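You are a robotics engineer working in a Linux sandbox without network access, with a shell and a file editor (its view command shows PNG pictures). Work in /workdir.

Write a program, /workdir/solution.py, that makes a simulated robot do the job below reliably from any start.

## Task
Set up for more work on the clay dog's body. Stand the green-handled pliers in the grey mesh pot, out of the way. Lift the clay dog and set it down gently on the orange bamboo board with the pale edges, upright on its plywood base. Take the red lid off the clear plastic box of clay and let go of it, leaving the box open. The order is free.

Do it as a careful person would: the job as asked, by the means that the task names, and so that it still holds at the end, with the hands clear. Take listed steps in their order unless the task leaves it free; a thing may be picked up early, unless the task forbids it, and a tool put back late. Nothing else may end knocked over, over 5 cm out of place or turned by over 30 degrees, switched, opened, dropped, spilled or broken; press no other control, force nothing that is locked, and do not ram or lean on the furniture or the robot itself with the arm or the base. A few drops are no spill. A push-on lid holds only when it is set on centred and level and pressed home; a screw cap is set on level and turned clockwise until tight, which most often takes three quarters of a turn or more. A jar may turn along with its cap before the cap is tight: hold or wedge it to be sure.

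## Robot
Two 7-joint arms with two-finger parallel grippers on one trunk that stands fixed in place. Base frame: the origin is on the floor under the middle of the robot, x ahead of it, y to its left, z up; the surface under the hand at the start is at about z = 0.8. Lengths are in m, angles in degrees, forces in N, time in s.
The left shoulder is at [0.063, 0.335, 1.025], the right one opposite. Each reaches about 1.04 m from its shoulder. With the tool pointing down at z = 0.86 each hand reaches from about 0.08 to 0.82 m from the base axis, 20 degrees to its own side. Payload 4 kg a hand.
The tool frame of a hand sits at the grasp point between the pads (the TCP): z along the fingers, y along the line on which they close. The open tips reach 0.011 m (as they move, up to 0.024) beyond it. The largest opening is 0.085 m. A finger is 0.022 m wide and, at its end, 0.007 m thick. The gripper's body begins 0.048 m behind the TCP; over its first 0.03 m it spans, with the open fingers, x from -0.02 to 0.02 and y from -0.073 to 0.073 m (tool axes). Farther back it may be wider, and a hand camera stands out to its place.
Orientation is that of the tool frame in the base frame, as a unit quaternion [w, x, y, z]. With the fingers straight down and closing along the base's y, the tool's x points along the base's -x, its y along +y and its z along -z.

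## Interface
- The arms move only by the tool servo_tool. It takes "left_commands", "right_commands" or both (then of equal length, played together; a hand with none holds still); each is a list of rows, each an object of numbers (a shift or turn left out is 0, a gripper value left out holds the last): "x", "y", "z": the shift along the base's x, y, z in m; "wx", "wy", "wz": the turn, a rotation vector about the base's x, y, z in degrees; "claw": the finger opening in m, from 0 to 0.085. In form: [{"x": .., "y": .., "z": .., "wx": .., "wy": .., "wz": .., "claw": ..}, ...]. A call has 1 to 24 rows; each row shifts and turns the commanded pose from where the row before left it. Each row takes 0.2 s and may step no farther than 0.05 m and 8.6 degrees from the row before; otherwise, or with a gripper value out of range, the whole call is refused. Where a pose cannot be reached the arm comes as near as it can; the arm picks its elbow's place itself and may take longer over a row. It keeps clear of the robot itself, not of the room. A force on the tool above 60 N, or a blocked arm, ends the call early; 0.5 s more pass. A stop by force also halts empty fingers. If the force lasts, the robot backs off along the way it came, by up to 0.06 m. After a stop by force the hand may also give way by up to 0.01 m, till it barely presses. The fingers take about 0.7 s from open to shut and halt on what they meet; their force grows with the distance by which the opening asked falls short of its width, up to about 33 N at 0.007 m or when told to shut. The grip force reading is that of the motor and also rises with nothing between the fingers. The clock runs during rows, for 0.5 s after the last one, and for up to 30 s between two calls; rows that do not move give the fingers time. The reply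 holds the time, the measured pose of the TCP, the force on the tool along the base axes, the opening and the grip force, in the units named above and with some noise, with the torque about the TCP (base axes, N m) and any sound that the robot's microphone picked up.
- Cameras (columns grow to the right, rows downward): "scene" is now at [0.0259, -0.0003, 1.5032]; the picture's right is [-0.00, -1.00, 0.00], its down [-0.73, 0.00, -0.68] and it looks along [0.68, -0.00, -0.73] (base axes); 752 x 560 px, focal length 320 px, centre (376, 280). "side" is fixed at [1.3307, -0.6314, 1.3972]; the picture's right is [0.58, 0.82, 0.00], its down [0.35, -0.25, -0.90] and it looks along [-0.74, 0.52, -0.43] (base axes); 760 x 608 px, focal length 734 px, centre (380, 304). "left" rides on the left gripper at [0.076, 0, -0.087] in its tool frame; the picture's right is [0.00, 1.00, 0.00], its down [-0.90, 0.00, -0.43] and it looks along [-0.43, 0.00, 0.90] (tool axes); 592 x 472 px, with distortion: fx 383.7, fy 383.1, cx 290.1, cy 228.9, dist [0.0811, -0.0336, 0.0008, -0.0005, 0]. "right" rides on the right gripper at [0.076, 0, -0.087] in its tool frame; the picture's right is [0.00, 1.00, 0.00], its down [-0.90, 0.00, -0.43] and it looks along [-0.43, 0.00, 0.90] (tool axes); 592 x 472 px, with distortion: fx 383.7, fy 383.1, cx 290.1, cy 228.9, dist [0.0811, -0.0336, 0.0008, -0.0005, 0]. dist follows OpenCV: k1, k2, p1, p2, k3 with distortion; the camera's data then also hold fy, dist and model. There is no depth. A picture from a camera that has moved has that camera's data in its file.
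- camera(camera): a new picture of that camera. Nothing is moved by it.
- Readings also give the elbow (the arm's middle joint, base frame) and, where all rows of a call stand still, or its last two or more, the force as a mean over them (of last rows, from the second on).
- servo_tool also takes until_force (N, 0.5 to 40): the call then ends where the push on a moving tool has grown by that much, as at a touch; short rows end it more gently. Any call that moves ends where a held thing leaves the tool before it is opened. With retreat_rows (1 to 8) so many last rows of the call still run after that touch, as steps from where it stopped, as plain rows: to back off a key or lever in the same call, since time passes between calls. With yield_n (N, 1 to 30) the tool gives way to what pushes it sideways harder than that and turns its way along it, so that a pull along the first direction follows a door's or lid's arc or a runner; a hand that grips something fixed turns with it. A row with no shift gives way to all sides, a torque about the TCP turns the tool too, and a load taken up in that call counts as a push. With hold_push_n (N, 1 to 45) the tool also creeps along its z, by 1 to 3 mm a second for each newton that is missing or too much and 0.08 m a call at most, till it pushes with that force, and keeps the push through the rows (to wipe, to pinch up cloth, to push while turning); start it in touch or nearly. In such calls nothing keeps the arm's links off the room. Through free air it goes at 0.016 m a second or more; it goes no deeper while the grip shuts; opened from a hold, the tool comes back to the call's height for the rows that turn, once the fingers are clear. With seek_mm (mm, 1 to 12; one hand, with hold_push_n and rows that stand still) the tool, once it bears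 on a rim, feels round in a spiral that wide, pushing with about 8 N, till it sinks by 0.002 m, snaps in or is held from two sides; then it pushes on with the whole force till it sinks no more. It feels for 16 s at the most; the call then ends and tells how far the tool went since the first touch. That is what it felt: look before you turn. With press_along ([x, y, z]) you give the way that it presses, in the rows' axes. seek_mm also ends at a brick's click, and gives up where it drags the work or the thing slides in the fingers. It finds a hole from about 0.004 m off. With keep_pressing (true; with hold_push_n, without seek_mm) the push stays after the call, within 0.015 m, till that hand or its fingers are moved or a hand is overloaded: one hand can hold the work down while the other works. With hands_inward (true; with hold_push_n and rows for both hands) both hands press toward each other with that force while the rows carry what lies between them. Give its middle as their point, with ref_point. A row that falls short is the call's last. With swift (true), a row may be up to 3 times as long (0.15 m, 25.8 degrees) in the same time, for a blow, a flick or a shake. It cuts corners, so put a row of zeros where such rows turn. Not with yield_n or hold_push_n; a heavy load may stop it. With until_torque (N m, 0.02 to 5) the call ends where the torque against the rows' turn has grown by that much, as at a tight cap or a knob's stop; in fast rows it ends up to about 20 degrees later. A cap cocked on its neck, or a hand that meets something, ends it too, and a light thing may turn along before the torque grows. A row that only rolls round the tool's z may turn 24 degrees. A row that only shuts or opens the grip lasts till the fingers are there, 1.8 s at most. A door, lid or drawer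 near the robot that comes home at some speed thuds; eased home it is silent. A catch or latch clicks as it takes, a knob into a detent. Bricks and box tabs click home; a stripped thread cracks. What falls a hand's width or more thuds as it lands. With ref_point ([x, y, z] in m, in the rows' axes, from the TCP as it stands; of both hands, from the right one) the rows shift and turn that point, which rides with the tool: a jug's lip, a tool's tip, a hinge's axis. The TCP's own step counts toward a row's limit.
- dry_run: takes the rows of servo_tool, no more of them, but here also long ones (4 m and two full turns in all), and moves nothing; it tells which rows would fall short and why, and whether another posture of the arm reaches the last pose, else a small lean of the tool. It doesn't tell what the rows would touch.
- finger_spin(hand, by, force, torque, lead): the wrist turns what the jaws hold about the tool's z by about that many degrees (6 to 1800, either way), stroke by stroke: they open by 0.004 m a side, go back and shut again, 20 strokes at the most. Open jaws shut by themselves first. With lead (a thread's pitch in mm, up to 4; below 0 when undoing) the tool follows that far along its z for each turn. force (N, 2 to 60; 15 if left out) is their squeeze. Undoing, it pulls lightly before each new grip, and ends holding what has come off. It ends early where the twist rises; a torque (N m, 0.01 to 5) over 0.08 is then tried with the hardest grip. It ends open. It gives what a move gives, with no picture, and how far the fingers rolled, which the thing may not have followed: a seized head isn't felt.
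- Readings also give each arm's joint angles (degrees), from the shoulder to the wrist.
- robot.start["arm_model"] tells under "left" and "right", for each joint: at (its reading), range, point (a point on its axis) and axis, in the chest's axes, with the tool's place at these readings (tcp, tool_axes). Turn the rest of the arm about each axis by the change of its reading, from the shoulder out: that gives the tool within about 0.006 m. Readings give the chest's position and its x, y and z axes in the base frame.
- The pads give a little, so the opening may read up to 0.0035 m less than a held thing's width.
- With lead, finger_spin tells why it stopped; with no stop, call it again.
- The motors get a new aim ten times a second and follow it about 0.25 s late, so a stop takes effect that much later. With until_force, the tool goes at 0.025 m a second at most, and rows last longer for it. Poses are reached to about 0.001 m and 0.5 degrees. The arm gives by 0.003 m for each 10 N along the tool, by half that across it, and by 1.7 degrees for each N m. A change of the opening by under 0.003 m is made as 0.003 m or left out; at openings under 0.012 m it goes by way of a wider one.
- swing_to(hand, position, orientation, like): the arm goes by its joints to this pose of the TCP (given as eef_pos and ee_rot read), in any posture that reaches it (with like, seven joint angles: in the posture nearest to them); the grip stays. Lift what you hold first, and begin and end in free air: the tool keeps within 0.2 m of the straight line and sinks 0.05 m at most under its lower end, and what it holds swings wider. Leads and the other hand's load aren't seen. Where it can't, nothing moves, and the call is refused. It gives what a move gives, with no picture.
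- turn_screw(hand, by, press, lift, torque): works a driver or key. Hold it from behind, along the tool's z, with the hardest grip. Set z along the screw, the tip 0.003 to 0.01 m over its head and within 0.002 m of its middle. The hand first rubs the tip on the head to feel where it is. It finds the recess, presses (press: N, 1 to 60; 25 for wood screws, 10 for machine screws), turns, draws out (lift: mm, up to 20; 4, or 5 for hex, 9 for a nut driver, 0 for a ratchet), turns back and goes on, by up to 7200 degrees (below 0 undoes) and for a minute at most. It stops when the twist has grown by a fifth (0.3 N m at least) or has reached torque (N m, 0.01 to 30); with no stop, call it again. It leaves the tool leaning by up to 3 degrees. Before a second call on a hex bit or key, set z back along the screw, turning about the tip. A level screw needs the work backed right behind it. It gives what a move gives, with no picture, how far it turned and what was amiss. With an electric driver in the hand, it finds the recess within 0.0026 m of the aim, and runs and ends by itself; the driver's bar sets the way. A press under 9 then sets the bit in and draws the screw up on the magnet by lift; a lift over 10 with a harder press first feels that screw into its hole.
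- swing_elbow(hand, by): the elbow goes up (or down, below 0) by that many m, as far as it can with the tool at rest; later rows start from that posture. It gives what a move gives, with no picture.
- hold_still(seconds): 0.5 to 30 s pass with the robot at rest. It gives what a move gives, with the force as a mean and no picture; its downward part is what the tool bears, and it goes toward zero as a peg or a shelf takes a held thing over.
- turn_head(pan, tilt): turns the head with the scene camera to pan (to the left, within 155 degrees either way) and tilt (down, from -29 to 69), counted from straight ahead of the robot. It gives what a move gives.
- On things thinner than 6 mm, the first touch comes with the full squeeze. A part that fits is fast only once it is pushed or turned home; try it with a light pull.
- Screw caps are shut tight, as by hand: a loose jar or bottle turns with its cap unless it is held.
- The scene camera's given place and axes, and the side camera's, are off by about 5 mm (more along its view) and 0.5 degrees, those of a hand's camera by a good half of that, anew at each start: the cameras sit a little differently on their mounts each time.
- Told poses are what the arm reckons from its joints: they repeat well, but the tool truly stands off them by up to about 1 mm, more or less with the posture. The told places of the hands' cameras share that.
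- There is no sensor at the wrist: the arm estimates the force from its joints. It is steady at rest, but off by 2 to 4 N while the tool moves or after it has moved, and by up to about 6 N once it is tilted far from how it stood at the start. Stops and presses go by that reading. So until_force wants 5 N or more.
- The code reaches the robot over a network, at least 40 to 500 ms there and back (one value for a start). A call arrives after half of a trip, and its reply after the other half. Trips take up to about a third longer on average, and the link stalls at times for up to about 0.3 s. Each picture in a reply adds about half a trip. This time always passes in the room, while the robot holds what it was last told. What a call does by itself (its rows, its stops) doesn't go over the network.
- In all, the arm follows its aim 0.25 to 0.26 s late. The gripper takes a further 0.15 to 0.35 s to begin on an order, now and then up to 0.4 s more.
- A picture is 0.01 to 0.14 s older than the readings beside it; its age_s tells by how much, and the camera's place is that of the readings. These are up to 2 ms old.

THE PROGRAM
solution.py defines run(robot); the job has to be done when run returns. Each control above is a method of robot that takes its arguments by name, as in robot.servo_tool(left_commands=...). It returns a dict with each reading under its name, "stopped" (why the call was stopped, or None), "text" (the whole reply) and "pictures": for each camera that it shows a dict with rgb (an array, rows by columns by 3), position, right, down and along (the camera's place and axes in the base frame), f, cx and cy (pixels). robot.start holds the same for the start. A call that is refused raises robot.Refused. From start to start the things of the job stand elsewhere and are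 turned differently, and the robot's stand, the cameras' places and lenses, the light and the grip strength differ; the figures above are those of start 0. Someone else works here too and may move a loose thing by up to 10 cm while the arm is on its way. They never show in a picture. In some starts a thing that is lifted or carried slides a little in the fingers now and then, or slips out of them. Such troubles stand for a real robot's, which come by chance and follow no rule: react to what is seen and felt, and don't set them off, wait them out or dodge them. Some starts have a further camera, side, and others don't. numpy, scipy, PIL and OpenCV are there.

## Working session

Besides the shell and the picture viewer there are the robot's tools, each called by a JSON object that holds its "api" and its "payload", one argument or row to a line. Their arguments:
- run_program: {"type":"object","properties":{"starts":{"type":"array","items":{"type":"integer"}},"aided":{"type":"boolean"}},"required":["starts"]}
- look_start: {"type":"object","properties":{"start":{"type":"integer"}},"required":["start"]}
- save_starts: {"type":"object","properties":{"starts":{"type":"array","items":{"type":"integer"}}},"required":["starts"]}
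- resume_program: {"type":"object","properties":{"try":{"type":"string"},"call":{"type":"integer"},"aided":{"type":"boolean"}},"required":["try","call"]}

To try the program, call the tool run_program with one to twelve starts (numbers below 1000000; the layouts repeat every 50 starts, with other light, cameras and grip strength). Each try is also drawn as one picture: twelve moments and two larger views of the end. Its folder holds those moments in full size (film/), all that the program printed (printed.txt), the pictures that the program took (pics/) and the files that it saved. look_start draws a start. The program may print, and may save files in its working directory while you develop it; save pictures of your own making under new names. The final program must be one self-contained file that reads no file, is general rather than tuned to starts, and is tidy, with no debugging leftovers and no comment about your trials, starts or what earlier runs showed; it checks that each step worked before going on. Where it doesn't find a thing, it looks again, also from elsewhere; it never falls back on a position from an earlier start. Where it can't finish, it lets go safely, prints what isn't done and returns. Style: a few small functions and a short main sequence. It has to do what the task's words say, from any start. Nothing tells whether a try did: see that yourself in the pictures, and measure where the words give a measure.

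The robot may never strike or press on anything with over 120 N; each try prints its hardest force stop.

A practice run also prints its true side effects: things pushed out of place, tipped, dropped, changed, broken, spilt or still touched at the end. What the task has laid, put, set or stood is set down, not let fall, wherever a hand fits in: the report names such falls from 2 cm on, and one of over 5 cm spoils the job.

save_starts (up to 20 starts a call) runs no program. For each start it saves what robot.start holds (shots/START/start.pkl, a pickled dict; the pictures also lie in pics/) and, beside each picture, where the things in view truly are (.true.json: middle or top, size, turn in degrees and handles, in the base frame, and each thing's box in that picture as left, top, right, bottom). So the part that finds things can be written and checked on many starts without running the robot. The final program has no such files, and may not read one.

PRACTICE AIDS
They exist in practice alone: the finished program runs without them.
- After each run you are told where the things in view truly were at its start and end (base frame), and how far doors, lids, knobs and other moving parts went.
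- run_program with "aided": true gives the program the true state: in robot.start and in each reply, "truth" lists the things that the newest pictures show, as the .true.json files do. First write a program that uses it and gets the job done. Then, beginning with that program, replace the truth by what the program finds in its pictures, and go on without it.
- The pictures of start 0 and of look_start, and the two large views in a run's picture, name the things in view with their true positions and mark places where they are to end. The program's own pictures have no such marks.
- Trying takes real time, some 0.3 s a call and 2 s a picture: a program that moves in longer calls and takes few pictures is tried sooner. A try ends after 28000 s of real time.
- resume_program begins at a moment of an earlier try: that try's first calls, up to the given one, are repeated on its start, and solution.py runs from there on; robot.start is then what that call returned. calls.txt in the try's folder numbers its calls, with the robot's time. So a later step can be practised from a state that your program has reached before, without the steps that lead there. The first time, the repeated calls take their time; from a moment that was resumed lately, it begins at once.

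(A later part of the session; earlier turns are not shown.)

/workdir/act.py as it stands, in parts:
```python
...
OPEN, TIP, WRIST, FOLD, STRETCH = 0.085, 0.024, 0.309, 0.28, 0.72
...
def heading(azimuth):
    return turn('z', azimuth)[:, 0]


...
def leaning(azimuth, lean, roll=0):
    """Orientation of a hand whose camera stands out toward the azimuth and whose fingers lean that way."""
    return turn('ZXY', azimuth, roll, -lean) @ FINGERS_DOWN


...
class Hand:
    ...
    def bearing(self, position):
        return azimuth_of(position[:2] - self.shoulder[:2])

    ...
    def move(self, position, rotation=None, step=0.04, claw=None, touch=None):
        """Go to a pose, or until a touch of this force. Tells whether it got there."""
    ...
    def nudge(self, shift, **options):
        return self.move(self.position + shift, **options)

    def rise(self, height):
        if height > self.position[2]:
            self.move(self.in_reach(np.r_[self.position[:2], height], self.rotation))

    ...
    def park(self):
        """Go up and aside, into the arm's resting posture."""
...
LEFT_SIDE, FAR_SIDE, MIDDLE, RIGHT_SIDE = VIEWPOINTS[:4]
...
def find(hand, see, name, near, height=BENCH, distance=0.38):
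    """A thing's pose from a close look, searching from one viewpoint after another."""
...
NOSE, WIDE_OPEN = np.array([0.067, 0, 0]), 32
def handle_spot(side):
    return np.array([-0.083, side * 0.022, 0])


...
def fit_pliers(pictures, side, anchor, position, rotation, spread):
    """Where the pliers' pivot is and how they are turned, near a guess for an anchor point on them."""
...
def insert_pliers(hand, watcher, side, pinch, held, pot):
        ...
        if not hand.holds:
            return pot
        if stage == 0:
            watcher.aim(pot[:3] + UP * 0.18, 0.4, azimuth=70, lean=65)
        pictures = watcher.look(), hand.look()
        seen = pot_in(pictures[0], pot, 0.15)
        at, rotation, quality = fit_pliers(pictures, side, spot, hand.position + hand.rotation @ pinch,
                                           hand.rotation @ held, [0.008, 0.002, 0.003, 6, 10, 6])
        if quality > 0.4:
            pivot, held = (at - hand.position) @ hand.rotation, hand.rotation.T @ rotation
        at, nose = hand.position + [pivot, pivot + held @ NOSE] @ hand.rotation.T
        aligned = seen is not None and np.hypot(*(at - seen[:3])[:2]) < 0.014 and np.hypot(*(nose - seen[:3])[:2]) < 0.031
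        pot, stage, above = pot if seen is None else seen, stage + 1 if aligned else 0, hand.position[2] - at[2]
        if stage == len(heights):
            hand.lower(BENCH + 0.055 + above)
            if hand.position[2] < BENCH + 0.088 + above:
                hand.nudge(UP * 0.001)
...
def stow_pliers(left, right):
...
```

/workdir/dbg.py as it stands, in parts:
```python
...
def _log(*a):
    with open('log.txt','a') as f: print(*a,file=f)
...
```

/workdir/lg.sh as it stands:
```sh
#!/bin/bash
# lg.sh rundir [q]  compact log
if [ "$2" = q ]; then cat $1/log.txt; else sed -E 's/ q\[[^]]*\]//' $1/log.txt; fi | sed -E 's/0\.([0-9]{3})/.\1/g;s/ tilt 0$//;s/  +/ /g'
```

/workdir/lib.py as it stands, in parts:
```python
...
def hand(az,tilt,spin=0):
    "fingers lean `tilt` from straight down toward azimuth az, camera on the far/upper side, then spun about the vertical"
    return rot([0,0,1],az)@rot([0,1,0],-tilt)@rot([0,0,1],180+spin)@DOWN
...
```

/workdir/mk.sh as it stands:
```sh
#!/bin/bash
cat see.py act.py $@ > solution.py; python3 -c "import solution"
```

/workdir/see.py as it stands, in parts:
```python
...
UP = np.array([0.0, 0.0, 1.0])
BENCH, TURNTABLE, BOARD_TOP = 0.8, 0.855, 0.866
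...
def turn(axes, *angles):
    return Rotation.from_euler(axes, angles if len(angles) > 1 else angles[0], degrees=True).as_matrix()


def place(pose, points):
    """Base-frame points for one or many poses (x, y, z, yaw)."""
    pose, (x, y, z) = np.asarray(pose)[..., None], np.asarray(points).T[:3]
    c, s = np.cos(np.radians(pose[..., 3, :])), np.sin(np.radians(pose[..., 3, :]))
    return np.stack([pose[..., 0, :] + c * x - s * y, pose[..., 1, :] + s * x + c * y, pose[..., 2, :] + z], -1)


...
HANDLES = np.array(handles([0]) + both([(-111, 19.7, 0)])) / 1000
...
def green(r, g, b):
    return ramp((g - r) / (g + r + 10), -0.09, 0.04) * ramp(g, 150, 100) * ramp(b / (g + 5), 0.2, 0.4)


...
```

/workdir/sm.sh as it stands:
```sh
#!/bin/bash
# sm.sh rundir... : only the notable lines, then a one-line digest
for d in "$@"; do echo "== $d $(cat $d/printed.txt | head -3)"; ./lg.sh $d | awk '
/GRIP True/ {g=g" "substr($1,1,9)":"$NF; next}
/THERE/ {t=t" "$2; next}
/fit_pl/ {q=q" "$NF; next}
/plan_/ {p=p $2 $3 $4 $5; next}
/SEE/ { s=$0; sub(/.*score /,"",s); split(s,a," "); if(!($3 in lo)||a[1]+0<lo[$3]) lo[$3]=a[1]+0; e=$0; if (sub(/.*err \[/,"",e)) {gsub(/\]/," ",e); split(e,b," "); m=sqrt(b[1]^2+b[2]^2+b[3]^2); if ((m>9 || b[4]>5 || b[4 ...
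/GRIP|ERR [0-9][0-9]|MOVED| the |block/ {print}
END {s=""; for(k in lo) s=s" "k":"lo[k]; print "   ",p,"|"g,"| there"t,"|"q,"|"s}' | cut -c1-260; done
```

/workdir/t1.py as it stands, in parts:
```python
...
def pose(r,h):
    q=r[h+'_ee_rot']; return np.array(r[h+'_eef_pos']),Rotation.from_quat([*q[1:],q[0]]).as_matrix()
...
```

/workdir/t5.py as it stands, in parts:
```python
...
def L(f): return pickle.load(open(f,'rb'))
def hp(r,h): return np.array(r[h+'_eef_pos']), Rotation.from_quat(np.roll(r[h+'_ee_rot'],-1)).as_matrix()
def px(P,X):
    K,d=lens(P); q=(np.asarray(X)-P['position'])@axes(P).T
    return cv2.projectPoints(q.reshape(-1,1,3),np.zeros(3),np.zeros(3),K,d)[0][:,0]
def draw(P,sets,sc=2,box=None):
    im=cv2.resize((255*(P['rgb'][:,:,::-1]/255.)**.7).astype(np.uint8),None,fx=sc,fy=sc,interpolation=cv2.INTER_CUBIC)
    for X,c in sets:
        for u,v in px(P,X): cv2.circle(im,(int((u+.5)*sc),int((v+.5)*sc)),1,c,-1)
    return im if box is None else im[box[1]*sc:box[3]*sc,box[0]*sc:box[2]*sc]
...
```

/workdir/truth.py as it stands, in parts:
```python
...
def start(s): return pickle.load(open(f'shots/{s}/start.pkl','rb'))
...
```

```bash
cd /workdir && ./sm.sh runs/024_*; for s in 57 62 66 54 63; do echo == $s; ./lg.sh runs/024_start$s q | grep -E 'fit_pl|fetch|sweep|insert|plan_' | sed -E 's/F\[[^]]*\]//' | cut -c1-120; done
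```

```text
== runs/024_start54 
    (-1,0,-14) | take_plie:w.0129 take_by_c:w.0532 take_by_f:w.0689 box_held:w.0773 pinch_lid:w.0120 | there 1.00 1.00 1.00 | q0.71 q0.68 q0.68 q0.66 q0.95 | board:0.43 lid:0.75 pot:0.5 pliers:0.78 dog:0.74
== runs/024_start57 
    (-1,0,-6) | take_plie:w.0122 take_by_c:w.0541 take_by_f:w.0694 box_held:w.0768 pinch_lid:w.0119 | there 0.89 1.00 1.00 | q0.53 q0.58 q0.56 q0.48 q0.79 | board:0.4 lid:0.76 pot:0.58 pliers:0.41 dog:0.75
== runs/024_start62 
    (-1,0,-4) | take_plie:w.0125 take_by_c:w.0532 take_by_f:w.0705 box_held:w.0767 pinch_lid:w.0125 | there 1.00 1.00 1.00 | q0.65 q0.66 q0.62 q0.60 q0.93 | board:0.41 lid:0.84 pot:0.61 pliers:0.75 dog:0.8
== runs/024_start63 
    (-1,0,-24) | take_plie:w.0127 take_by_c:w.0540 take_by_f:w.0688 box_held:w.0768 pinch_lid:w.0120 | there 0.89 1.00 1.00 | q0.48 q0.47 q0.51 q0.40 q0.65 | board:0.44 lid:0.74 pot:0.6 pliers:0.73 dog:0.73
== runs/024_start66 
 MOVED #31 long-nosed pliers [.793, .158, .871] -121.0 -> [.838, .071, .871] -68.0
    (-1,0,-14)(-1,-24,0) | take_plie:w.0121 take_by_c:w.0536 take_by_f:w.0683 box_held:w.0768 pinch_lid:w.0121 | there 0.89 1.00 1.00 | q0.65 q0.68 q0.67 q0.59 q0.96 | board:0.38 lid:0.81 pot:0.57 pliers:0.17 dog:0.85
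== 57
 plan_pliers (-1, 0, -6)
fetch_pliers #37 t70 L [.735 .170 .999]  w.0122 q[12 58 -0 22 -2 95 -73] 
fetch_pliers #38 t75 L [.436 .413 1.001]  w.0122 q[-14 10 2 104 -5 62 -41] 
fetch_pliers #39 t80 L [.433 .414 1.001]  w.0122 q[-27 18 -18 95 4 74 72] 
 fit_pliers d[-0.5 0.4 3.1] rot[3 4 -2] err[-3 -1 -4] tilt 93/94 q0.53
 fit_pliers d[-4.0 0.4 3.6] rot[2 2 -1] err[-1 -1 -1] tilt 90/93 q0.58
 fit_pliers d[-4.4 1.0 2.6] rot[0 -2 -1] err[-1 1 -1] tilt 87/88 q0.56
 fit_pliers d[-4.1 0.8 3.0] rot[1 1 1] err[-1 -0 -0] tilt 89/92 q0.48
insert_pliers #61 t116 L [.370 .427 .940]  w.0119 q[-76 57 -14 113 -47 86 143] TOUCH 
insert_pliers #62 t118 L [.370 .427 .940]  w.0116 q[-76 57 -14 113 -47 86 143] TOUCH 
insert_pliers #63 t119 L [.369 .427 .940]  w.0119 q[-76 57 -14 113 -47 86 143] 
 fit_pliers d[-1.0 -10.2 -16.6] rot[85 -6 -18] q0.79
== 62
 plan_pliers (-1, 0, -4)
fetch_pliers #36 t58 L [.736 .222 .999]  w.0125 q[5 58 -18 22 14 97 -73] 
fetch_pliers #37 t61 L [.442 .316 1.002]  w.0125 q[-19 12 -23 103 3 62 -66] 
fetch_pliers #38 t66 L [.442 .316 .999]  w.0125 q[-36 24 -53 96 18 74 57] 
 fit_pliers d[3.7 0.7 -1.1] rot[-0 2 -0] err[-0 -1 -2] tilt 90/91 q0.65
 fit_pliers d[0.5 0.5 -1.6] rot[1 0 -1] err[1 -1 1] tilt 89/90 q0.66
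 fit_pliers d[0.3 0.2 -0.7] rot[0 -1 1] err[0 1 1] tilt 88/89 q0.62
 fit_pliers d[0.1 0.4 -0.8] rot[-1 -0 -0] err[0 0 2] tilt 89/90 q0.60
insert_pliers #60 t97 L [.411 .350 .946]  w.0125 q[-85 79 -58 108 -21 63 112] TOUCH 
insert_pliers #61 t98 L [.411 .350 .945]  w.0125 q[-85 79 -58 108 -21 63 112] TOUCH 
insert_pliers #62 t99 L [.410 .350 .946]  w.0125 q[-85 79 -58 108 -21 63 112] 
 fit_pliers d[0.6 5.6 -18.3] rot[-81 14 1] q0.93
== 66
 plan_pliers (-1, 0, -14)
 plan_pliers (-1, -24, 0)
fetch_pliers #54 t113 L [.781 .125 1.001]  w.0121 q[8 60 4 22 -24 86 -123] 
fetch_pliers #55 t116 L [.438 .272 1.000]  w.0121 q[-7 8 4 112 -29 57 -89] 
fetch_pliers #57 t123 L [.439 .272 1.000]  w.0116 q[2 24 -33 95 31 83 42] 
 fit_pliers d[-4.3 0.8 -1.0] rot[7 6 -2] err[0 -0 2] tilt 94/97 q0.65
 fit_pliers d[-4.0 0.7 -0.5] rot[-1 1 0] err[0 -1 2] tilt 87/91 q0.68
 fit_pliers d[-3.3 0.0 -0.5] rot[-1 -2 -0] err[0 2 1] tilt 86/88 q0.67
 fit_pliers d[0.1 -0.6 0.2] rot[3 -3 -4] err[3 6 -4] tilt 89/88 q0.59
insert_pliers #79 t152 L [.429 .310 .951]  w.0116 q[-60 43 -36 109 -35 66 115] TOUCH 
insert_pliers #80 t153 L [.429 .310 .951]  w.0116 q[-60 43 -36 109 -35 66 115] TOUCH 
insert_pliers #81 t154 L [.429 .310 .951]  w.0116 q[-60 43 -36 109 -35 66 115] 
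 fit_pliers d[3.2 -2.7 -13.6] rot[-49 12 -7] q0.96
== 54
 plan_pliers (-1, 0, -14)
fetch_pliers #38 t61 L [.781 .171 .998]  w.0129 q[11 58 2 22 -7 87 -70] 
fetch_pliers #39 t64 L [.437 .266 1.002]  w.0129 q[5 4 1 113 -8 50 -60] 
fetch_pliers #40 t69 L [.437 .264 1.000]  w.0129 q[-5 24 -18 88 3 82 72] 
 fit_pliers d[0.4 0.5 -2.3] rot[0 -1 -2] err[-0 2 -2] tilt 90/89 q0.71
 fit_pliers d[-2.2 0.1 -0.7] rot[0 1 -0] err[1 3 1] tilt 92/91 q0.68
 fit_pliers d[-2.5 0.0 -0.5] rot[-0 2 -0] err[2 1 1] tilt 90/91 q0.68
 fit_pliers d[-1.5 0.1 -1.3] rot[1 -0 -0] err[2 1 0] tilt 89/90 q0.66
insert_pliers #62 t100 L [.578 .277 .942]  w.0129 q[-44 72 -30 80 -53 86 122] TOUCH 
insert_pliers #63 t101 L [.578 .277 .942]  w.0129 q[-44 72 -30 80 -53 86 122] TOUCH 
insert_pliers #64 t102 L [.578 .277 .942]  w.0129 q[-44 72 -30 80 -53 86 122] 
 fit_pliers d[-0.1 0.7 -17.6] rot[103 1 -16] q0.95
== 63
 plan_pliers (-1, 0, -24)
fetch_pliers #36 t55 L [.837 .168 .999]  w.0127 q[8 60 -3 21 -5 76 -70] 
fetch_pliers #37 t60 L [.445 .344 1.003]  w.0127 q[-24 2 -9 118 -23 44 -31] 
fetch_pliers #38 t65 L [.442 .341 1.001]  w.0127 q[-22 33 -27 79 6 94 68] 
 fit_pliers d[-4.2 -0.2 -3.8] rot[-1 2 -2] err[3 -2 2] tilt 90/91 q0.48
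 fit_pliers d[-4.8 -0.3 -3.5] rot[-2 -1 -0] err[4 -1 3] tilt 89/89 q0.47
 fit_pliers d[-3.6 0.0 -2.9] rot[-1 1 -1] err[4 -1 -0] tilt 90/91 q0.51
 fit_pliers d[-2.9 0.5 -1.8] rot[-1 -2 1] err[1 0 0] tilt 90/88 q0.40
insert_pliers #60 t95 L [.456 .392 .940]  w.0127 q[-71 73 -34 98 -44 83 130] TOUCH 
insert_pliers #61 t96 L [.457 .391 .939]  w.0127 q[-71 73 -34 98 -44 82 130] TOUCH 
insert_pliers #62 t97 L [.457 .391 .940]  w.0127 q[-71 72 -34 98 -44 82 130] 
 fit_pliers d[-1.2 17.8 -5.7] rot[35 7 7] q0.65
```

```bash
cd /workdir && python3 - <<'E'
from t5 import *
import glob
rows=[]
for s in (63,57,66):
    F=sorted(glob.glob('runs/024_start%d/*insert*.pkl'%s))[6:8]
    ims=[]
    for f in F:
        P=L(f)[0]; im=(255*(P['rgb'][:,:,::-1]/255.)**.7).astype(np.uint8); c=(green(*cv2.GaussianBlur(P['rgb'].astype(np.float32),(0,0),.8).transpose(2,0,1))*255).astype(np.uint8)
        ims+= [im,cv2.cvtColor(c,8)]
    rows.append(np.hstack(ims))
cv2.imwrite('view/a.png',cv2.resize(np.vstack(rows),None,fx=.62,fy=.62,interpolation=cv2.INTER_AREA))
E
```

```text
(no output)
```

View /workdir/view/a.png

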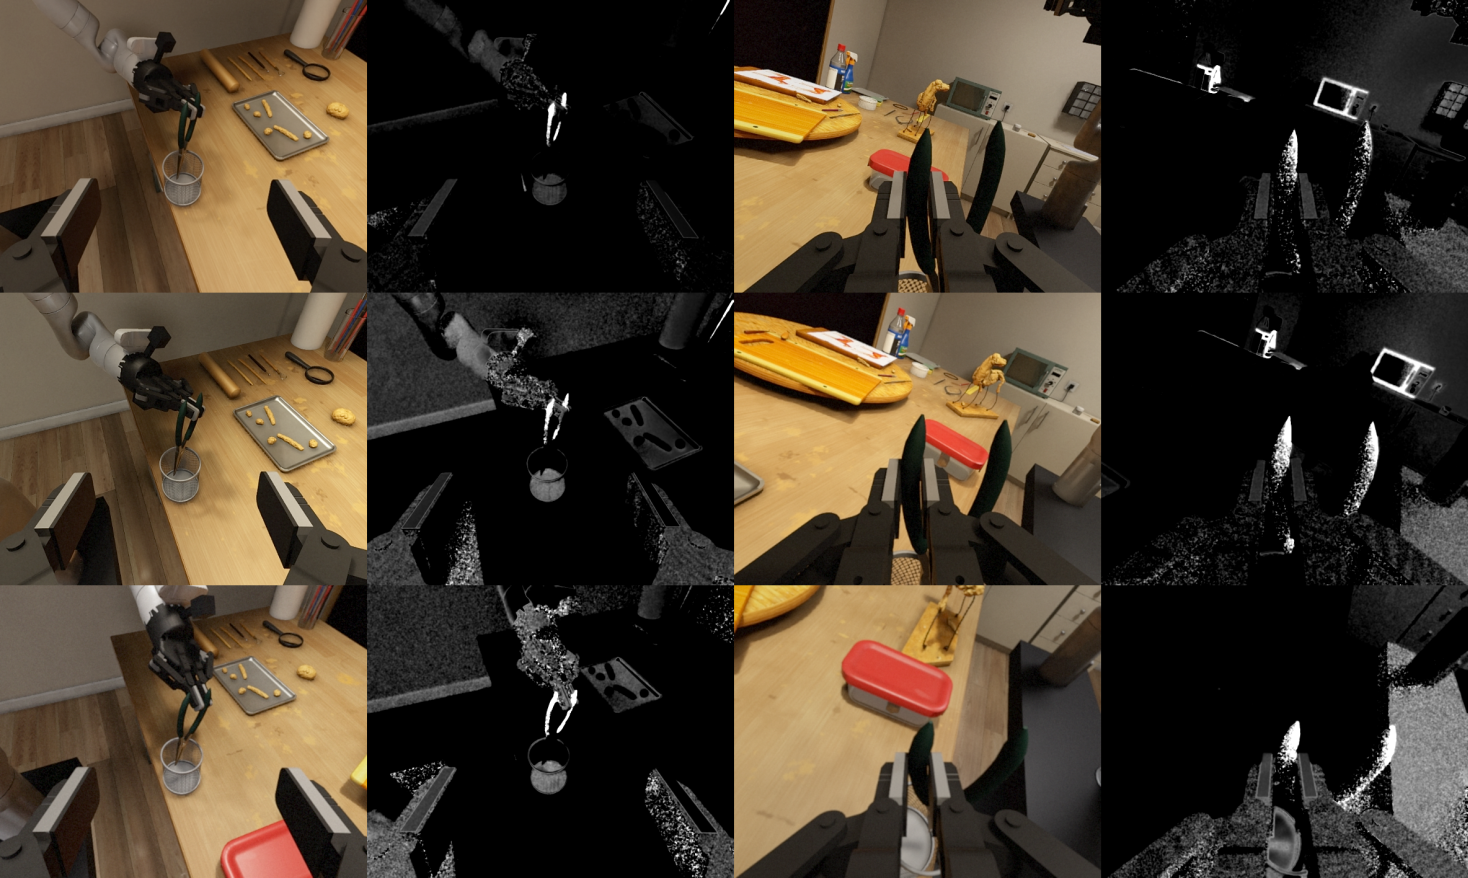

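```bash
cd /workdir && sed -i 's/        if quality > 0.4:/        if quality > 0.3:/' act.py && cat > x1.py <<'E'

# practice: push the pliers into an awkward pose first, then run only the pliers step
def _push(hand,pl,x,dist):
    inward=heading(pl[3]+90); inward*=np.sign(inward@heading(hand.bearing(pl)))
    spot=place(pl[:4],[(x,0,0)])[0]
    R=leaning(hand.bearing(spot),50); start=spot-inward*(.045 if x<-.04 else .03)-UP*.003-R@[-.011,0,TIP]
    hand.move(start+UP*.04,R,claw=0); hand.move(start,step=.005,touch=5); hand.nudge(inward*dist,step=.005,touch=6); hand.rise(1.0)
def run(robot):
    readings=dict(robot.start); left,right=Hand(robot,'left',readings),Hand(robot,'right',readings)
    left.park(); right.park()
    board=find(left,see_board,'board',FAR_SIDE,BOARD_TOP)
    k=int(round(readings['right_eef_pos'][0]*0+robot.start['left_eef_pos'][0]*1e4))%3
    for x,dist in ([(-.02,.085),(-.07,.05)],[(-.03,.11)],[(-.01,.08),(-.075,.075)])[k]:
        pl=find(left,partial(see_pliers,board),'pliers',FAR_SIDE); _push(left,pl,x,dist)
    left.park(); _log('PRELUDE DONE',k)
    try: stow_pliers(left,right)
    except Unfinished as e: print(e)
E
./mk.sh dbg.py x1.py
```

```text
(no output)
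```

{"api": "run_program", "payload": {
  "starts": [13,2,0,4],
  "aided": true
}}

```text
start 13: the program ran to its end; ended at 217 s after 115 calls; force stops 0; side effects: none; picture: runs/025_start13/film.png
truly, at the start (base frame, m): long-nosed pliers middle [0.843, 0.108, 0.871], turned -121.0 degrees; tool pot middle [0.428, 0.345, 0.849], turned -103.0 degrees; clay dog model middle [0.599, -0.475, 0.923], turned -3.0 degrees; bamboo board middle [0.938, 0.052, 0.86], turned -69.0 degrees; scrap box middle [0.52, 0.02, 0.83], turned 0.0 degrees; lid middle [0.52, 0.02, 0.859], turned 0.0 degrees; thick clay roll middle [0.518, 0.022, 0.82]; clay strip middle [0.64, -0.429, 0.823]
truly, at the end (base frame, m): long-nosed pliers middle [0.444, 0.348, 0.884], turned 158.0 degrees; tool pot middle [0.428, 0.344, 0.849], turned -103.0 degrees; clay dog model middle [0.599, -0.475, 0.923], turned -3.0 degrees; bamboo board middle [0.942, 0.054, 0.86], turned -70.0 degrees; scrap box middle [0.52, 0.02, 0.83], turned 0.0 degrees; pliers arm middle [0.425, 0.314, 0.904], turned to 22.9 degrees (shut 0.0, open 32.0); lid middle [0.52, 0.02, 0.859], turned 0.0 degrees; thick clay roll middle [0.518, 0.022, 0.82]; clay pellet middle [0.699, 0.427, 0.812]; clay pellet middle [0.707, 0.494, 0.811]; clay pellet middle [0.696, 0.532, 0.81]
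truly, parts that move: pliers arm turns from 0 (shut) to 32 (open) degrees: 0 at the start, 0 to 22.9 on the way, 22.9 at the end; plywood turntable turns from 0 (shut) to 360 (open) degrees: 0 at the start, -11.6 to 0 on the way, -1.5 at the end; left bench drawer slides from 0 (shut) to 360 (open) mm: 0 at the start, 0 to 0 on the way, 0 at the end

start 2: the program ran to its end; ended at 168 s after 99 calls; force stops 0; side effects: none; picture: runs/025_start2/film.png
truly, at the start (base frame, m): long-nosed pliers middle [0.843, 0.208, 0.871], turned -121.0 degrees; tool pot middle [0.451, 0.424, 0.849], turned 95.0 degrees; clay dog model middle [0.605, -0.317, 0.923], turned -172.0 degrees; bamboo board middle [0.938, 0.152, 0.86], turned -69.0 degrees; scrap box middle [0.52, 0.12, 0.83], turned 0.0 degrees; lid middle [0.52, 0.12, 0.859], turned 0.0 degrees; thick clay roll middle [0.518, 0.122, 0.82]; clay strip middle [0.574, -0.369, 0.823]; steel spatula middle [0.795, -0.088, 0.858], turned -95.0 degrees
truly, at the end (base frame, m): long-nosed pliers middle [0.45, 0.441, 0.884], turned -106.0 degrees; tool pot middle [0.451, 0.424, 0.849], turned 95.0 degrees; clay dog model middle [0.605, -0.317, 0.923], turned -172.0 degrees; bamboo board middle [0.914, 0.133, 0.86], turned -59.0 degrees; scrap box middle [0.52, 0.12, 0.83], turned 0.0 degrees; pliers arm middle [0.431, 0.45, 0.91], turned to -0.0 degrees (shut 0.0, open 32.0); lid middle [0.52, 0.12, 0.859], turned 0.0 degrees; thick clay roll middle [0.518, 0.122, 0.82]; clay pellet middle [0.699, 0.527, 0.812]; clay pellet middle [0.707, 0.594, 0.811]; clay pellet middle [0.696, 0.632, 0.81]; clay coil middle [0.742, 0.508, 0.81]
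truly, parts that move: pliers arm turns from 0 (shut) to 32 (open) degrees: 0 at the start, 0 to 2.3 on the way, -0 at the end; plywood turntable turns from 0 (shut) to 360 (open) degrees: 0 at the start, -1.8 to 9.5 on the way, 9.5 at the end; left bench drawer slides from 0 (shut) to 360 (open) mm: 0 at the start, 0 to 0 on the way, 0 at the end

start 0: the program ran to its end; ended at 226 s after 114 calls; force stops 0; side effects: none; picture: runs/025_start0/film.png
truly, at the start (base frame, m): long-nosed pliers middle [0.743, 0.158, 0.871], turned -121.0 degrees; tool pot middle [0.36, 0.421, 0.849], turned -120.0 degrees; clay dog model middle [0.507, -0.322, 0.923], turned 179.0 degrees; bamboo board middle [0.838, 0.102, 0.86], turned -69.0 degrees; scrap box middle [0.42, 0.07, 0.83], turned 0.0 degrees; lid middle [0.42, 0.07, 0.859], turned 0.0 degrees; thick clay roll middle [0.418, 0.072, 0.82]; steel spatula middle [0.695, -0.138, 0.858], turned -95.0 degrees; purple clay shaper middle [0.74, -0.136, 0.858], turned -107.0 degrees; clay strip middle [0.467, -0.369, 0.823]; clay nugget middle [0.762, -0.205, 0.86]
truly, at the end (base frame, m): long-nosed pliers middle [0.366, 0.443, 0.883], turned -93.0 degrees; tool pot middle [0.367, 0.427, 0.849], turned -119.0 degrees; clay dog model middle [0.507, -0.322, 0.923], turned 179.0 degrees; bamboo board middle [0.845, 0.106, 0.86], turned -71.0 degrees; scrap box middle [0.42, 0.07, 0.83], turned 0.0 degrees; pliers arm middle [0.344, 0.451, 0.908], turned to -0.0 degrees (shut 0.0, open 32.0); lid middle [0.42, 0.07, 0.859], turned 0.0 degrees; thick clay roll middle [0.418, 0.072, 0.82]; clay pellet middle [0.596, 0.582, 0.81]; clay pellet middle [0.599, 0.477, 0.812]; clay pellet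 middle [0.607, 0.544, 0.811]
truly, parts that move: pliers arm turns from 0 (shut) to 32 (open) degrees: 0 at the start, 0 to 1.7 on the way, -0 at the end; plywood turntable turns from 0 (shut) to 360 (open) degrees: 0 at the start, -2.7 to 0 on the way, -2.7 at the end; left bench drawer slides from 0 (shut) to 360 (open) mm: 0 at the start, 0 to 0 on the way, 0 at the end

start 4: the program ran to its end; ended at 241 s after 110 calls; force stops 0; side effects: none; picture: runs/025_start4/film.png
truly, at the start (base frame, m): long-nosed pliers middle [0.793, 0.108, 0.871], turned -121.0 degrees; tool pot middle [0.538, 0.247, 0.849], turned 146.0 degrees; clay dog model middle [0.581, -0.295, 0.923], turned 180.0 degrees; bamboo board middle [0.888, 0.052, 0.86], turned -69.0 degrees; scrap box middle [0.47, 0.02, 0.83], turned 0.0 degrees; lid middle [0.47, 0.02, 0.859], turned 0.0 degrees; thick clay roll middle [0.468, 0.022, 0.82]; clay strip middle [0.542, -0.342, 0.823]; steel spatula middle [0.745, -0.188, 0.858], turned -95.0 degrees; purple clay shaper middle [0.79, -0.186, 0.858], turned -107.0 degrees
truly, at the end (base frame, m): long-nosed pliers middle [0.551, 0.255, 0.885], turned 179.0 degrees; tool pot middle [0.538, 0.247, 0.849], turned 146.0 degrees; clay dog model middle [0.581, -0.295, 0.923], turned 180.0 degrees; bamboo board middle [0.893, 0.055, 0.86], turned -71.0 degrees; scrap box middle [0.47, 0.02, 0.83], turned 0.0 degrees; pliers arm middle [0.541, 0.25, 0.917], turned to -0.0 degrees (shut 0.0, open 32.0); lid middle [0.47, 0.02, 0.859], turned 0.0 degrees; clay pellet middle [0.649, 0.427, 0.812]; thick clay roll middle [0.468, 0.022, 0.82]; clay coil middle [0.692, 0.408, 0.81]; clay pellet middle [0.737, 0.382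, 0.812]; clay pellet middle [0.657, 0.494, 0.811]; aluminium tray middle [0.695, 0.455, 0.806], turned -86.0 degrees; clay pellet middle [0.646, 0.532, 0.81]; clay coil middle [0.697, 0.507, 0.809]
truly, parts that move: pliers arm turns from 0 (shut) to 32 (open) degrees: 0 at the start, 0 to 1.1 on the way, -0 at the end; plywood turntable turns from 0 (shut) to 360 (open) degrees: 0 at the start, -11.5 to 0 on the way, -1.9 at the end; left bench drawer slides from 0 (shut) to 360 (open) mm: 0 at the start, 0 to 0 on the way, 0 at the end
```

```bash
cd /workdir && for s in 13 2 0 4; do echo == $s; ./lg.sh runs/025_start$s | grep -E 'fit_pl|sweep|_push|PRELUDE|plan_|MOVED|ERR|GRIP|SEE.*pot' | sed -E 's/ w\.[0-9]+//;s/long-nosed //' | cut -c1-110 | awk '!/SEE/ || /score 0.[0-4]/' ; done
```

```text
== 13
_push #18 t41 L [.807 .109 .931] F[0 1 1] 
_push #19 t44 L [.806 .109 .892] F[-0 1 2] 
_push #20 t48 L [.874 .068 .892] F[-1 2 -0] 
_push #21 t50 L [.874 .068 .999] F[-1 1 1] 
 MOVED #25 pliers [.843, .108, .871] -121.0 -> [.882, .091, .871] -70.0
_push #29 t62 L [.820 .127 .934] F[-1 1 -0] 
_push #30 t65 L [.820 .128 .891] F[-1 1 1] 
_push #31 t70 L [.890 .154 .892] F[-1 0 -0] 
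_push #32 t71 L [.890 .155 .999] F[-1 1 -2] 
PRELUDE DONE 2
 MOVED #37 pliers [.882, .091, .871] -70.0 -> [.927, .117, .871] -85.0
 MOVED #37 bamboo board [.938, .052, 0.86] -69.0 -> [0.97, .069, 0.86] -80.0
 plan_pliers None
sweep_pliers #54 t108 L [.972 .170 .931] F[-0 2 1] 
sweep_pliers #55 t111 L [.972 .171 .895] F[-0 2 1] 
sweep_pliers #56 t115 L [.896 .165 .894] F[0 0 0] 
 MOVED #60 pliers [.927, .117, .871] -85.0 -> [0.89, .096, .871] -65.0
 MOVED #60 bamboo board [0.97, .069, 0.86] -80.0 -> [.942, .055, 0.86] -70.0
 plan_pliers (-1, -32, -6)
take_pliers GRIP True #75 t153 L [.845 .147 .893] F[-1 2 1] 
 fit_pliers d[-1.1 0.8 -0.7] rot[4 11 3] err[2 3 2] tilt 100/102 q0.64
 fit_pliers d[1.4 1.8 -1.1] rot[1 1 2] err[-1 0 1] tilt 89/91 q0.69
 fit_pliers d[2.9 1.6 -1.2] rot[1 -0 2] err[-2 -1 1] tilt 87/90 q0.65
 fit_pliers d[0.2 2.1 -1.9] rot[0 1 -0] err[-1 -2 4] tilt 88/91 q0.62
 fit_pliers d[0.5 2.1 -1.9] rot[-1 -1 -1] err[-2 -1 3] tilt 87/89 q0.51
 fit_pliers d[0.9 32.1 9.3] rot[49 9 25] q0.66
== 2
_push #18 t31 L [.815 .224 .932] F[-3 0 -0] 
_push #19 t34 L [.816 .225 .892] F[-2 -0 1] 
_push #20 t39 L [.910 .169 .891] F[-4 -1 0] 
_push #21 t40 L [.910 .169 1.000] F[-1 -0 -1] 
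PRELUDE DONE 1
 MOVED #27 pliers [.843, .208, .871] -121.0 -> [.917, .194, .871] -65.0
 plan_pliers None
sweep_pliers #44 t73 L [.942 .263 .934] F[-3 0 -1] 
sweep_pliers #45 t76 L [.942 .263 .894] F[-2 0 0] 
sweep_pliers #46 t80 L [.873 .230 .894] F[-2 0 -1] 
 MOVED #50 pliers [.917, .194, .871] -65.0 -> [.879, .165, .871] -48.0
 MOVED #50 bamboo board [.942, .155, 0.86] -70.0 -> [.914, .133, 0.86] -59.0
 plan_pliers (-1, -24, 0)
take_pliers GRIP True #65 t116 L [.827 .204 .892] F[-0 0 1] 
 fit_pliers d[3.1 0.9 -3.1] rot[3 1 1] err[-0 -4 -1] tilt 90/92 q0.73
 fit_pliers d[2.9 0.8 -2.4] rot[-1 0 -1] err[-0 -3 -2] tilt 88/90 q0.73
 fit_pliers d[2.2 0.4 -2.4] rot[-1 -1 -0] err[1 -2 -1] tilt 88/89 q0.68
 fit_pliers d[3.4 0.8 -2.5] rot[-1 1 1] err[0 -4 -2] tilt 89/90 q0.63
 fit_pliers d[-1.8 -2.7 -9.1] rot[-104 10 -7] q0.86
== 0
_push #17 t43 L [.719 .175 .933] F[-0 1 -1] 
_push #18 t47 L [.720 .176 .892] F[-1 1 -0] 
_push #19 t52 L [.814 .122 .892] F[0 1 -1] 
_push #20 t54 L [.813 .121 1.000] F[-0 -0 -1] 
PRELUDE DONE 1
 MOVED #25 pliers [.743, .158, .871] -121.0 -> [.827, .137, .871] -77.0
 SEE #25 pot [.363 .423 .800] 4 score 0.49 err [2.6 2.2 0.0] -0.0
 plan_pliers (-1, -20, -4)
take_pliers GRIP True #53 t123 L [.796 .196 .892] F[-1 1 -0] 
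 fit_pliers d[-0.3 0.1 -3.3] rot[0 8 -2] err[3 9 -3] tilt 101/98 q0.55
 fit_pliers d[1.8 0.6 -4.6] rot[-0 1 -1] err[5 7 -3] tilt 93/91 q0.54
 fit_pliers d[0.5 0.0 -4.1] rot[-0 1 -1] err[6 8 -2] tilt 92/91 q0.51
 fit_pliers d[1.1 -0.0 -4.3] rot[-0 0 -1] err[6 8 -3] tilt 91/90 q0.49
 fit_pliers d[2.0 0.9 -3.7] rot[-1 -0 1] err[5 7 -4] tilt 91/89 q0.43
 fit_pliers d[5.6 -1.2 -4.7] rot[2 1 2] err[5 6 -7] tilt 92/91 q0.46
 fit_pliers d[2.7 -1.0 -4.4] rot[0 0 3] err[3 4 -2] tilt 91/91 q0.53
 fit_pliers d[3.2 -0.5 -3.8] rot[-1 1 1] err[4 2 -2] tilt 90/91 q0.53
 fit_pliers d[3.4 0.2 -3.8] rot[-0 -1 -0] err[3 3 -2] tilt 89/89 q0.50
 fit_pliers d[2.4 -6.1 -8.3] rot[69 -9 -10] q0.92
== 4
_push #19 t47 L [.756 .108 .932] F[1 -1 0] 
_push #20 t49 L [.756 .108 .892] F[-1 1 0] 
_push #21 t54 L [.826 .066 .892] F[-2 0 1] 
_push #22 t56 L [.826 .066 1.000] F[-1 1 0] 
 MOVED #26 pliers [.793, .108, .871] -121.0 -> [.833, .091, .871] -69.0
_push #30 t75 L [.770 .128 .932] F[1 -0 -1] 
_push #31 t77 L [.770 .129 .892] F[1 1 1] 
_push #32 t82 L [.841 .156 .892] F[0 -1 -1] 
_push #33 t83 L [.841 .156 1.000] F[0 0 -2] 
PRELUDE DONE 2
 MOVED #38 pliers [.833, .091, .871] -69.0 -> [.877, .117, .871] -85.0
 MOVED #38 bamboo board [.888, .052, 0.86] -69.0 -> [0.92, .068, 0.86] -80.0
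 plan_pliers None
sweep_pliers #55 t122 L [.923 .170 .934] F[1 -0 -2] 
sweep_pliers #56 t125 L [.924 .170 .894] F[2 2 1] 
sweep_pliers #57 t129 L [.849 .164 .893] F[2 1 1] 
 MOVED #61 pliers [.877, .117, .871] -85.0 -> [.841, .096, .871] -64.0
 MOVED #61 bamboo board [0.92, .068, 0.86] -80.0 -> [.893, .055, 0.86] -71.0
 plan_pliers (-1, -24, 0)
take_pliers GRIP True #76 t177 L [.801 .145 .892] F[2 1 2] 
 fit_pliers d[2.1 0.9 1.1] rot[1 1 0] err[-4 0 -1] tilt 90/91 q0.61
 fit_pliers d[2.0 0.6 1.3] rot[1 0 -1] err[-3 1 -2] tilt 89/90 q0.60
 fit_pliers d[1.5 1.2 1.3] rot[-2 2 1] err[-4 -2 -1] tilt 88/92 q0.65
 fit_pliers d[1.0 1.2 0.4] rot[3 -4 -2] err[-2 2 -1] tilt 87/87 q0.61
 fit_pliers d[-4.3 18.6 -14.7] rot[-100 1 20] q0.92
```

```bash
cd /workdir && cat > t20.py <<'E'
from t5 import *
import glob
def cases(d):
    F=sorted(glob.glob(d+'/*.pkl')); I=[f for f in F if 'insert' in f]; g=[f for f in F if 'see_pl' in f and f<I[0]][-1]
    _,T,r,_=L(g); p,R=hp(r,'left'); t=T['long-nosed pliers']; pose=np.r_[place([*t['centre'],t['yaw']],[[.024,.0105,0]])[0],t['yaw']]
    spot=handle_spot(-1); pinch=R.T@(place(pose,[spot])[0]-p)*[1,0,1]; held=R.T@turn('z',pose[3])
    for a,b in zip(I[::2],I[1::2]):
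        P,T,r,_=L(a); Q=L(b)[0]; p,R=hp(r,'left'); yield P,Q,p,R,pinch,held,T['long-nosed pliers']
SP=[0.008, 0.002, 0.003, 6, 10, 6]
if __name__=='__main__':
    P,Q,p,R,pinch,held,t=list(cases(sys.argv[1]))[int(sys.argv[2])]; spot=handle_spot(-1)
    at,A,q=fit_pliers([P,Q],-1,spot,p+R@pinch,R@held,SP)
    print(pinch,Rotation.from_matrix((R@held).T@A).as_rotvec(degrees=True).round(1),q,((at+A@[-.024,-.0105,0]-t['centre'])*1000).round())
    M=np.vstack([HANDLES,np.outer(np.linspace(-.3,1,14),NOSE)]); S=[(p+R@pinch+(M-spot)@(R@held).T,(255,255,0)),(at+M@A.T,(0,0,255))]
    u=int(px(P,[at])[0][0])-70
    c=lambda P:cv2.cvtColor(cv2.resize((green(*cv2.GaussianBlur(P['rgb'].astype(np.float32),(0,0),.8).transpose(2,0,1))*255).astype(np.uint8),None,fx=3,fy=3),8)
    cv2.imwrite('view/a.png',np.hstack([draw(P,S,3,(u,0,u+130,290)),draw(Q,S,3,(240,182,490,472)),c(Q)[546:,720:1470]]))
E
python3 t20.py runs/025_start0 1; ./lg.sh runs/025_start0 | grep -E 'SEE.*pot|insert|hang' | cut -c1-90
```

```text
[0.0026665  0.         0.02263435] [-0.   9.3 -1.6] 0.5373800402577197 [ 5.  7. -3.]
 SEE #25 pot [.363 .423 .800] 4 score 0.49 err [2.6 2.2 0.0] -0.0
 SEE #28 pot [.361 .423 .800] 0 score 0.69 err [0.5 1.7 0.0] 0.0
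hang_pliers #58 t141 L [.383 .469 1.101] F[0 -2 -4] w.0113 
 SEE #63 pot [.359 .421 .800] 3 score 0.61 err [-0.6 -0.3 0.0] -0.0
hang_pliers #64 t154 L [.377 .471 1.105] F[1 0 -3] w.0113 
 SEE #69 pot [.360 .420 .800] 4 score 0.60 err [-0.2 -1.2 0.0] -0.0
hang_pliers #70 t162 L [.378 .471 1.075] F[1 1 -3] w.0113 
 SEE #74 pot [.360 .420 .800] -3 score 0.61 err [0.0 -0.8 0.0] 0.0
hang_pliers #75 t169 L [.376 .471 1.052] F[1 0 -3] w.0113 
 SEE #79 pot [.360 .420 .800] -2 score 0.59 err [-0.3 -0.7 0.0] -0.0
hang_pliers #80 t176 L [.376 .471 1.015] F[0 0 -3] w.0113 
 SEE #84 pot [.366 .427 .800] -0 score 0.59 err [-0.5 -0.9 0.0] 0.0
insert_pliers #85 t182 L [.375 .471 1.100] F[0 -1 -4] w.0113 
hang_pliers #86 t183 L [.383 .479 1.106] F[0 -0 -4] w.0113 
 SEE #91 pot [.367 .427 .800] 0 score 0.60 err [-0.0 -0.9 0.0] 0.0
hang_pliers #92 t191 L [.382 .477 1.080] F[-0 1 -4] w.0113 
 SEE #96 pot [.367 .427 .800] 3 score 0.60 err [0.1 -1.0 0.0] 0.0
hang_pliers #97 t198 L [.385 .476 1.054] F[0 1 -4] w.0113 
 SEE #101 pot [.367 .427 .800] 3 score 0.59 err [0.0 -1.0 0.0] 0.0
hang_pliers #102 t204 L [.385 .477 1.019] F[-0 -1 -3] w.0113 
 SEE #106 pot [.367 .427 .800] 5 score 0.60 err [-0.3 -1.2 0.0] -0.0
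insert_pliers #107 t214 L [.385 .477 .950] F[1 -0 -4] w.0113 TOUCH 
insert_pliers #108 t216 L [.384 .477 .949] F[1 -1 -3] w.0113 TOUCH 
insert_pliers #109 t217 L [.384 .477 .949] F[1 -1 -3] w.0113 
 SEE #114 pot [.367 .426 .800] 4 score 0.59 err [-0.1 -0.7 0.0] -0.0
```

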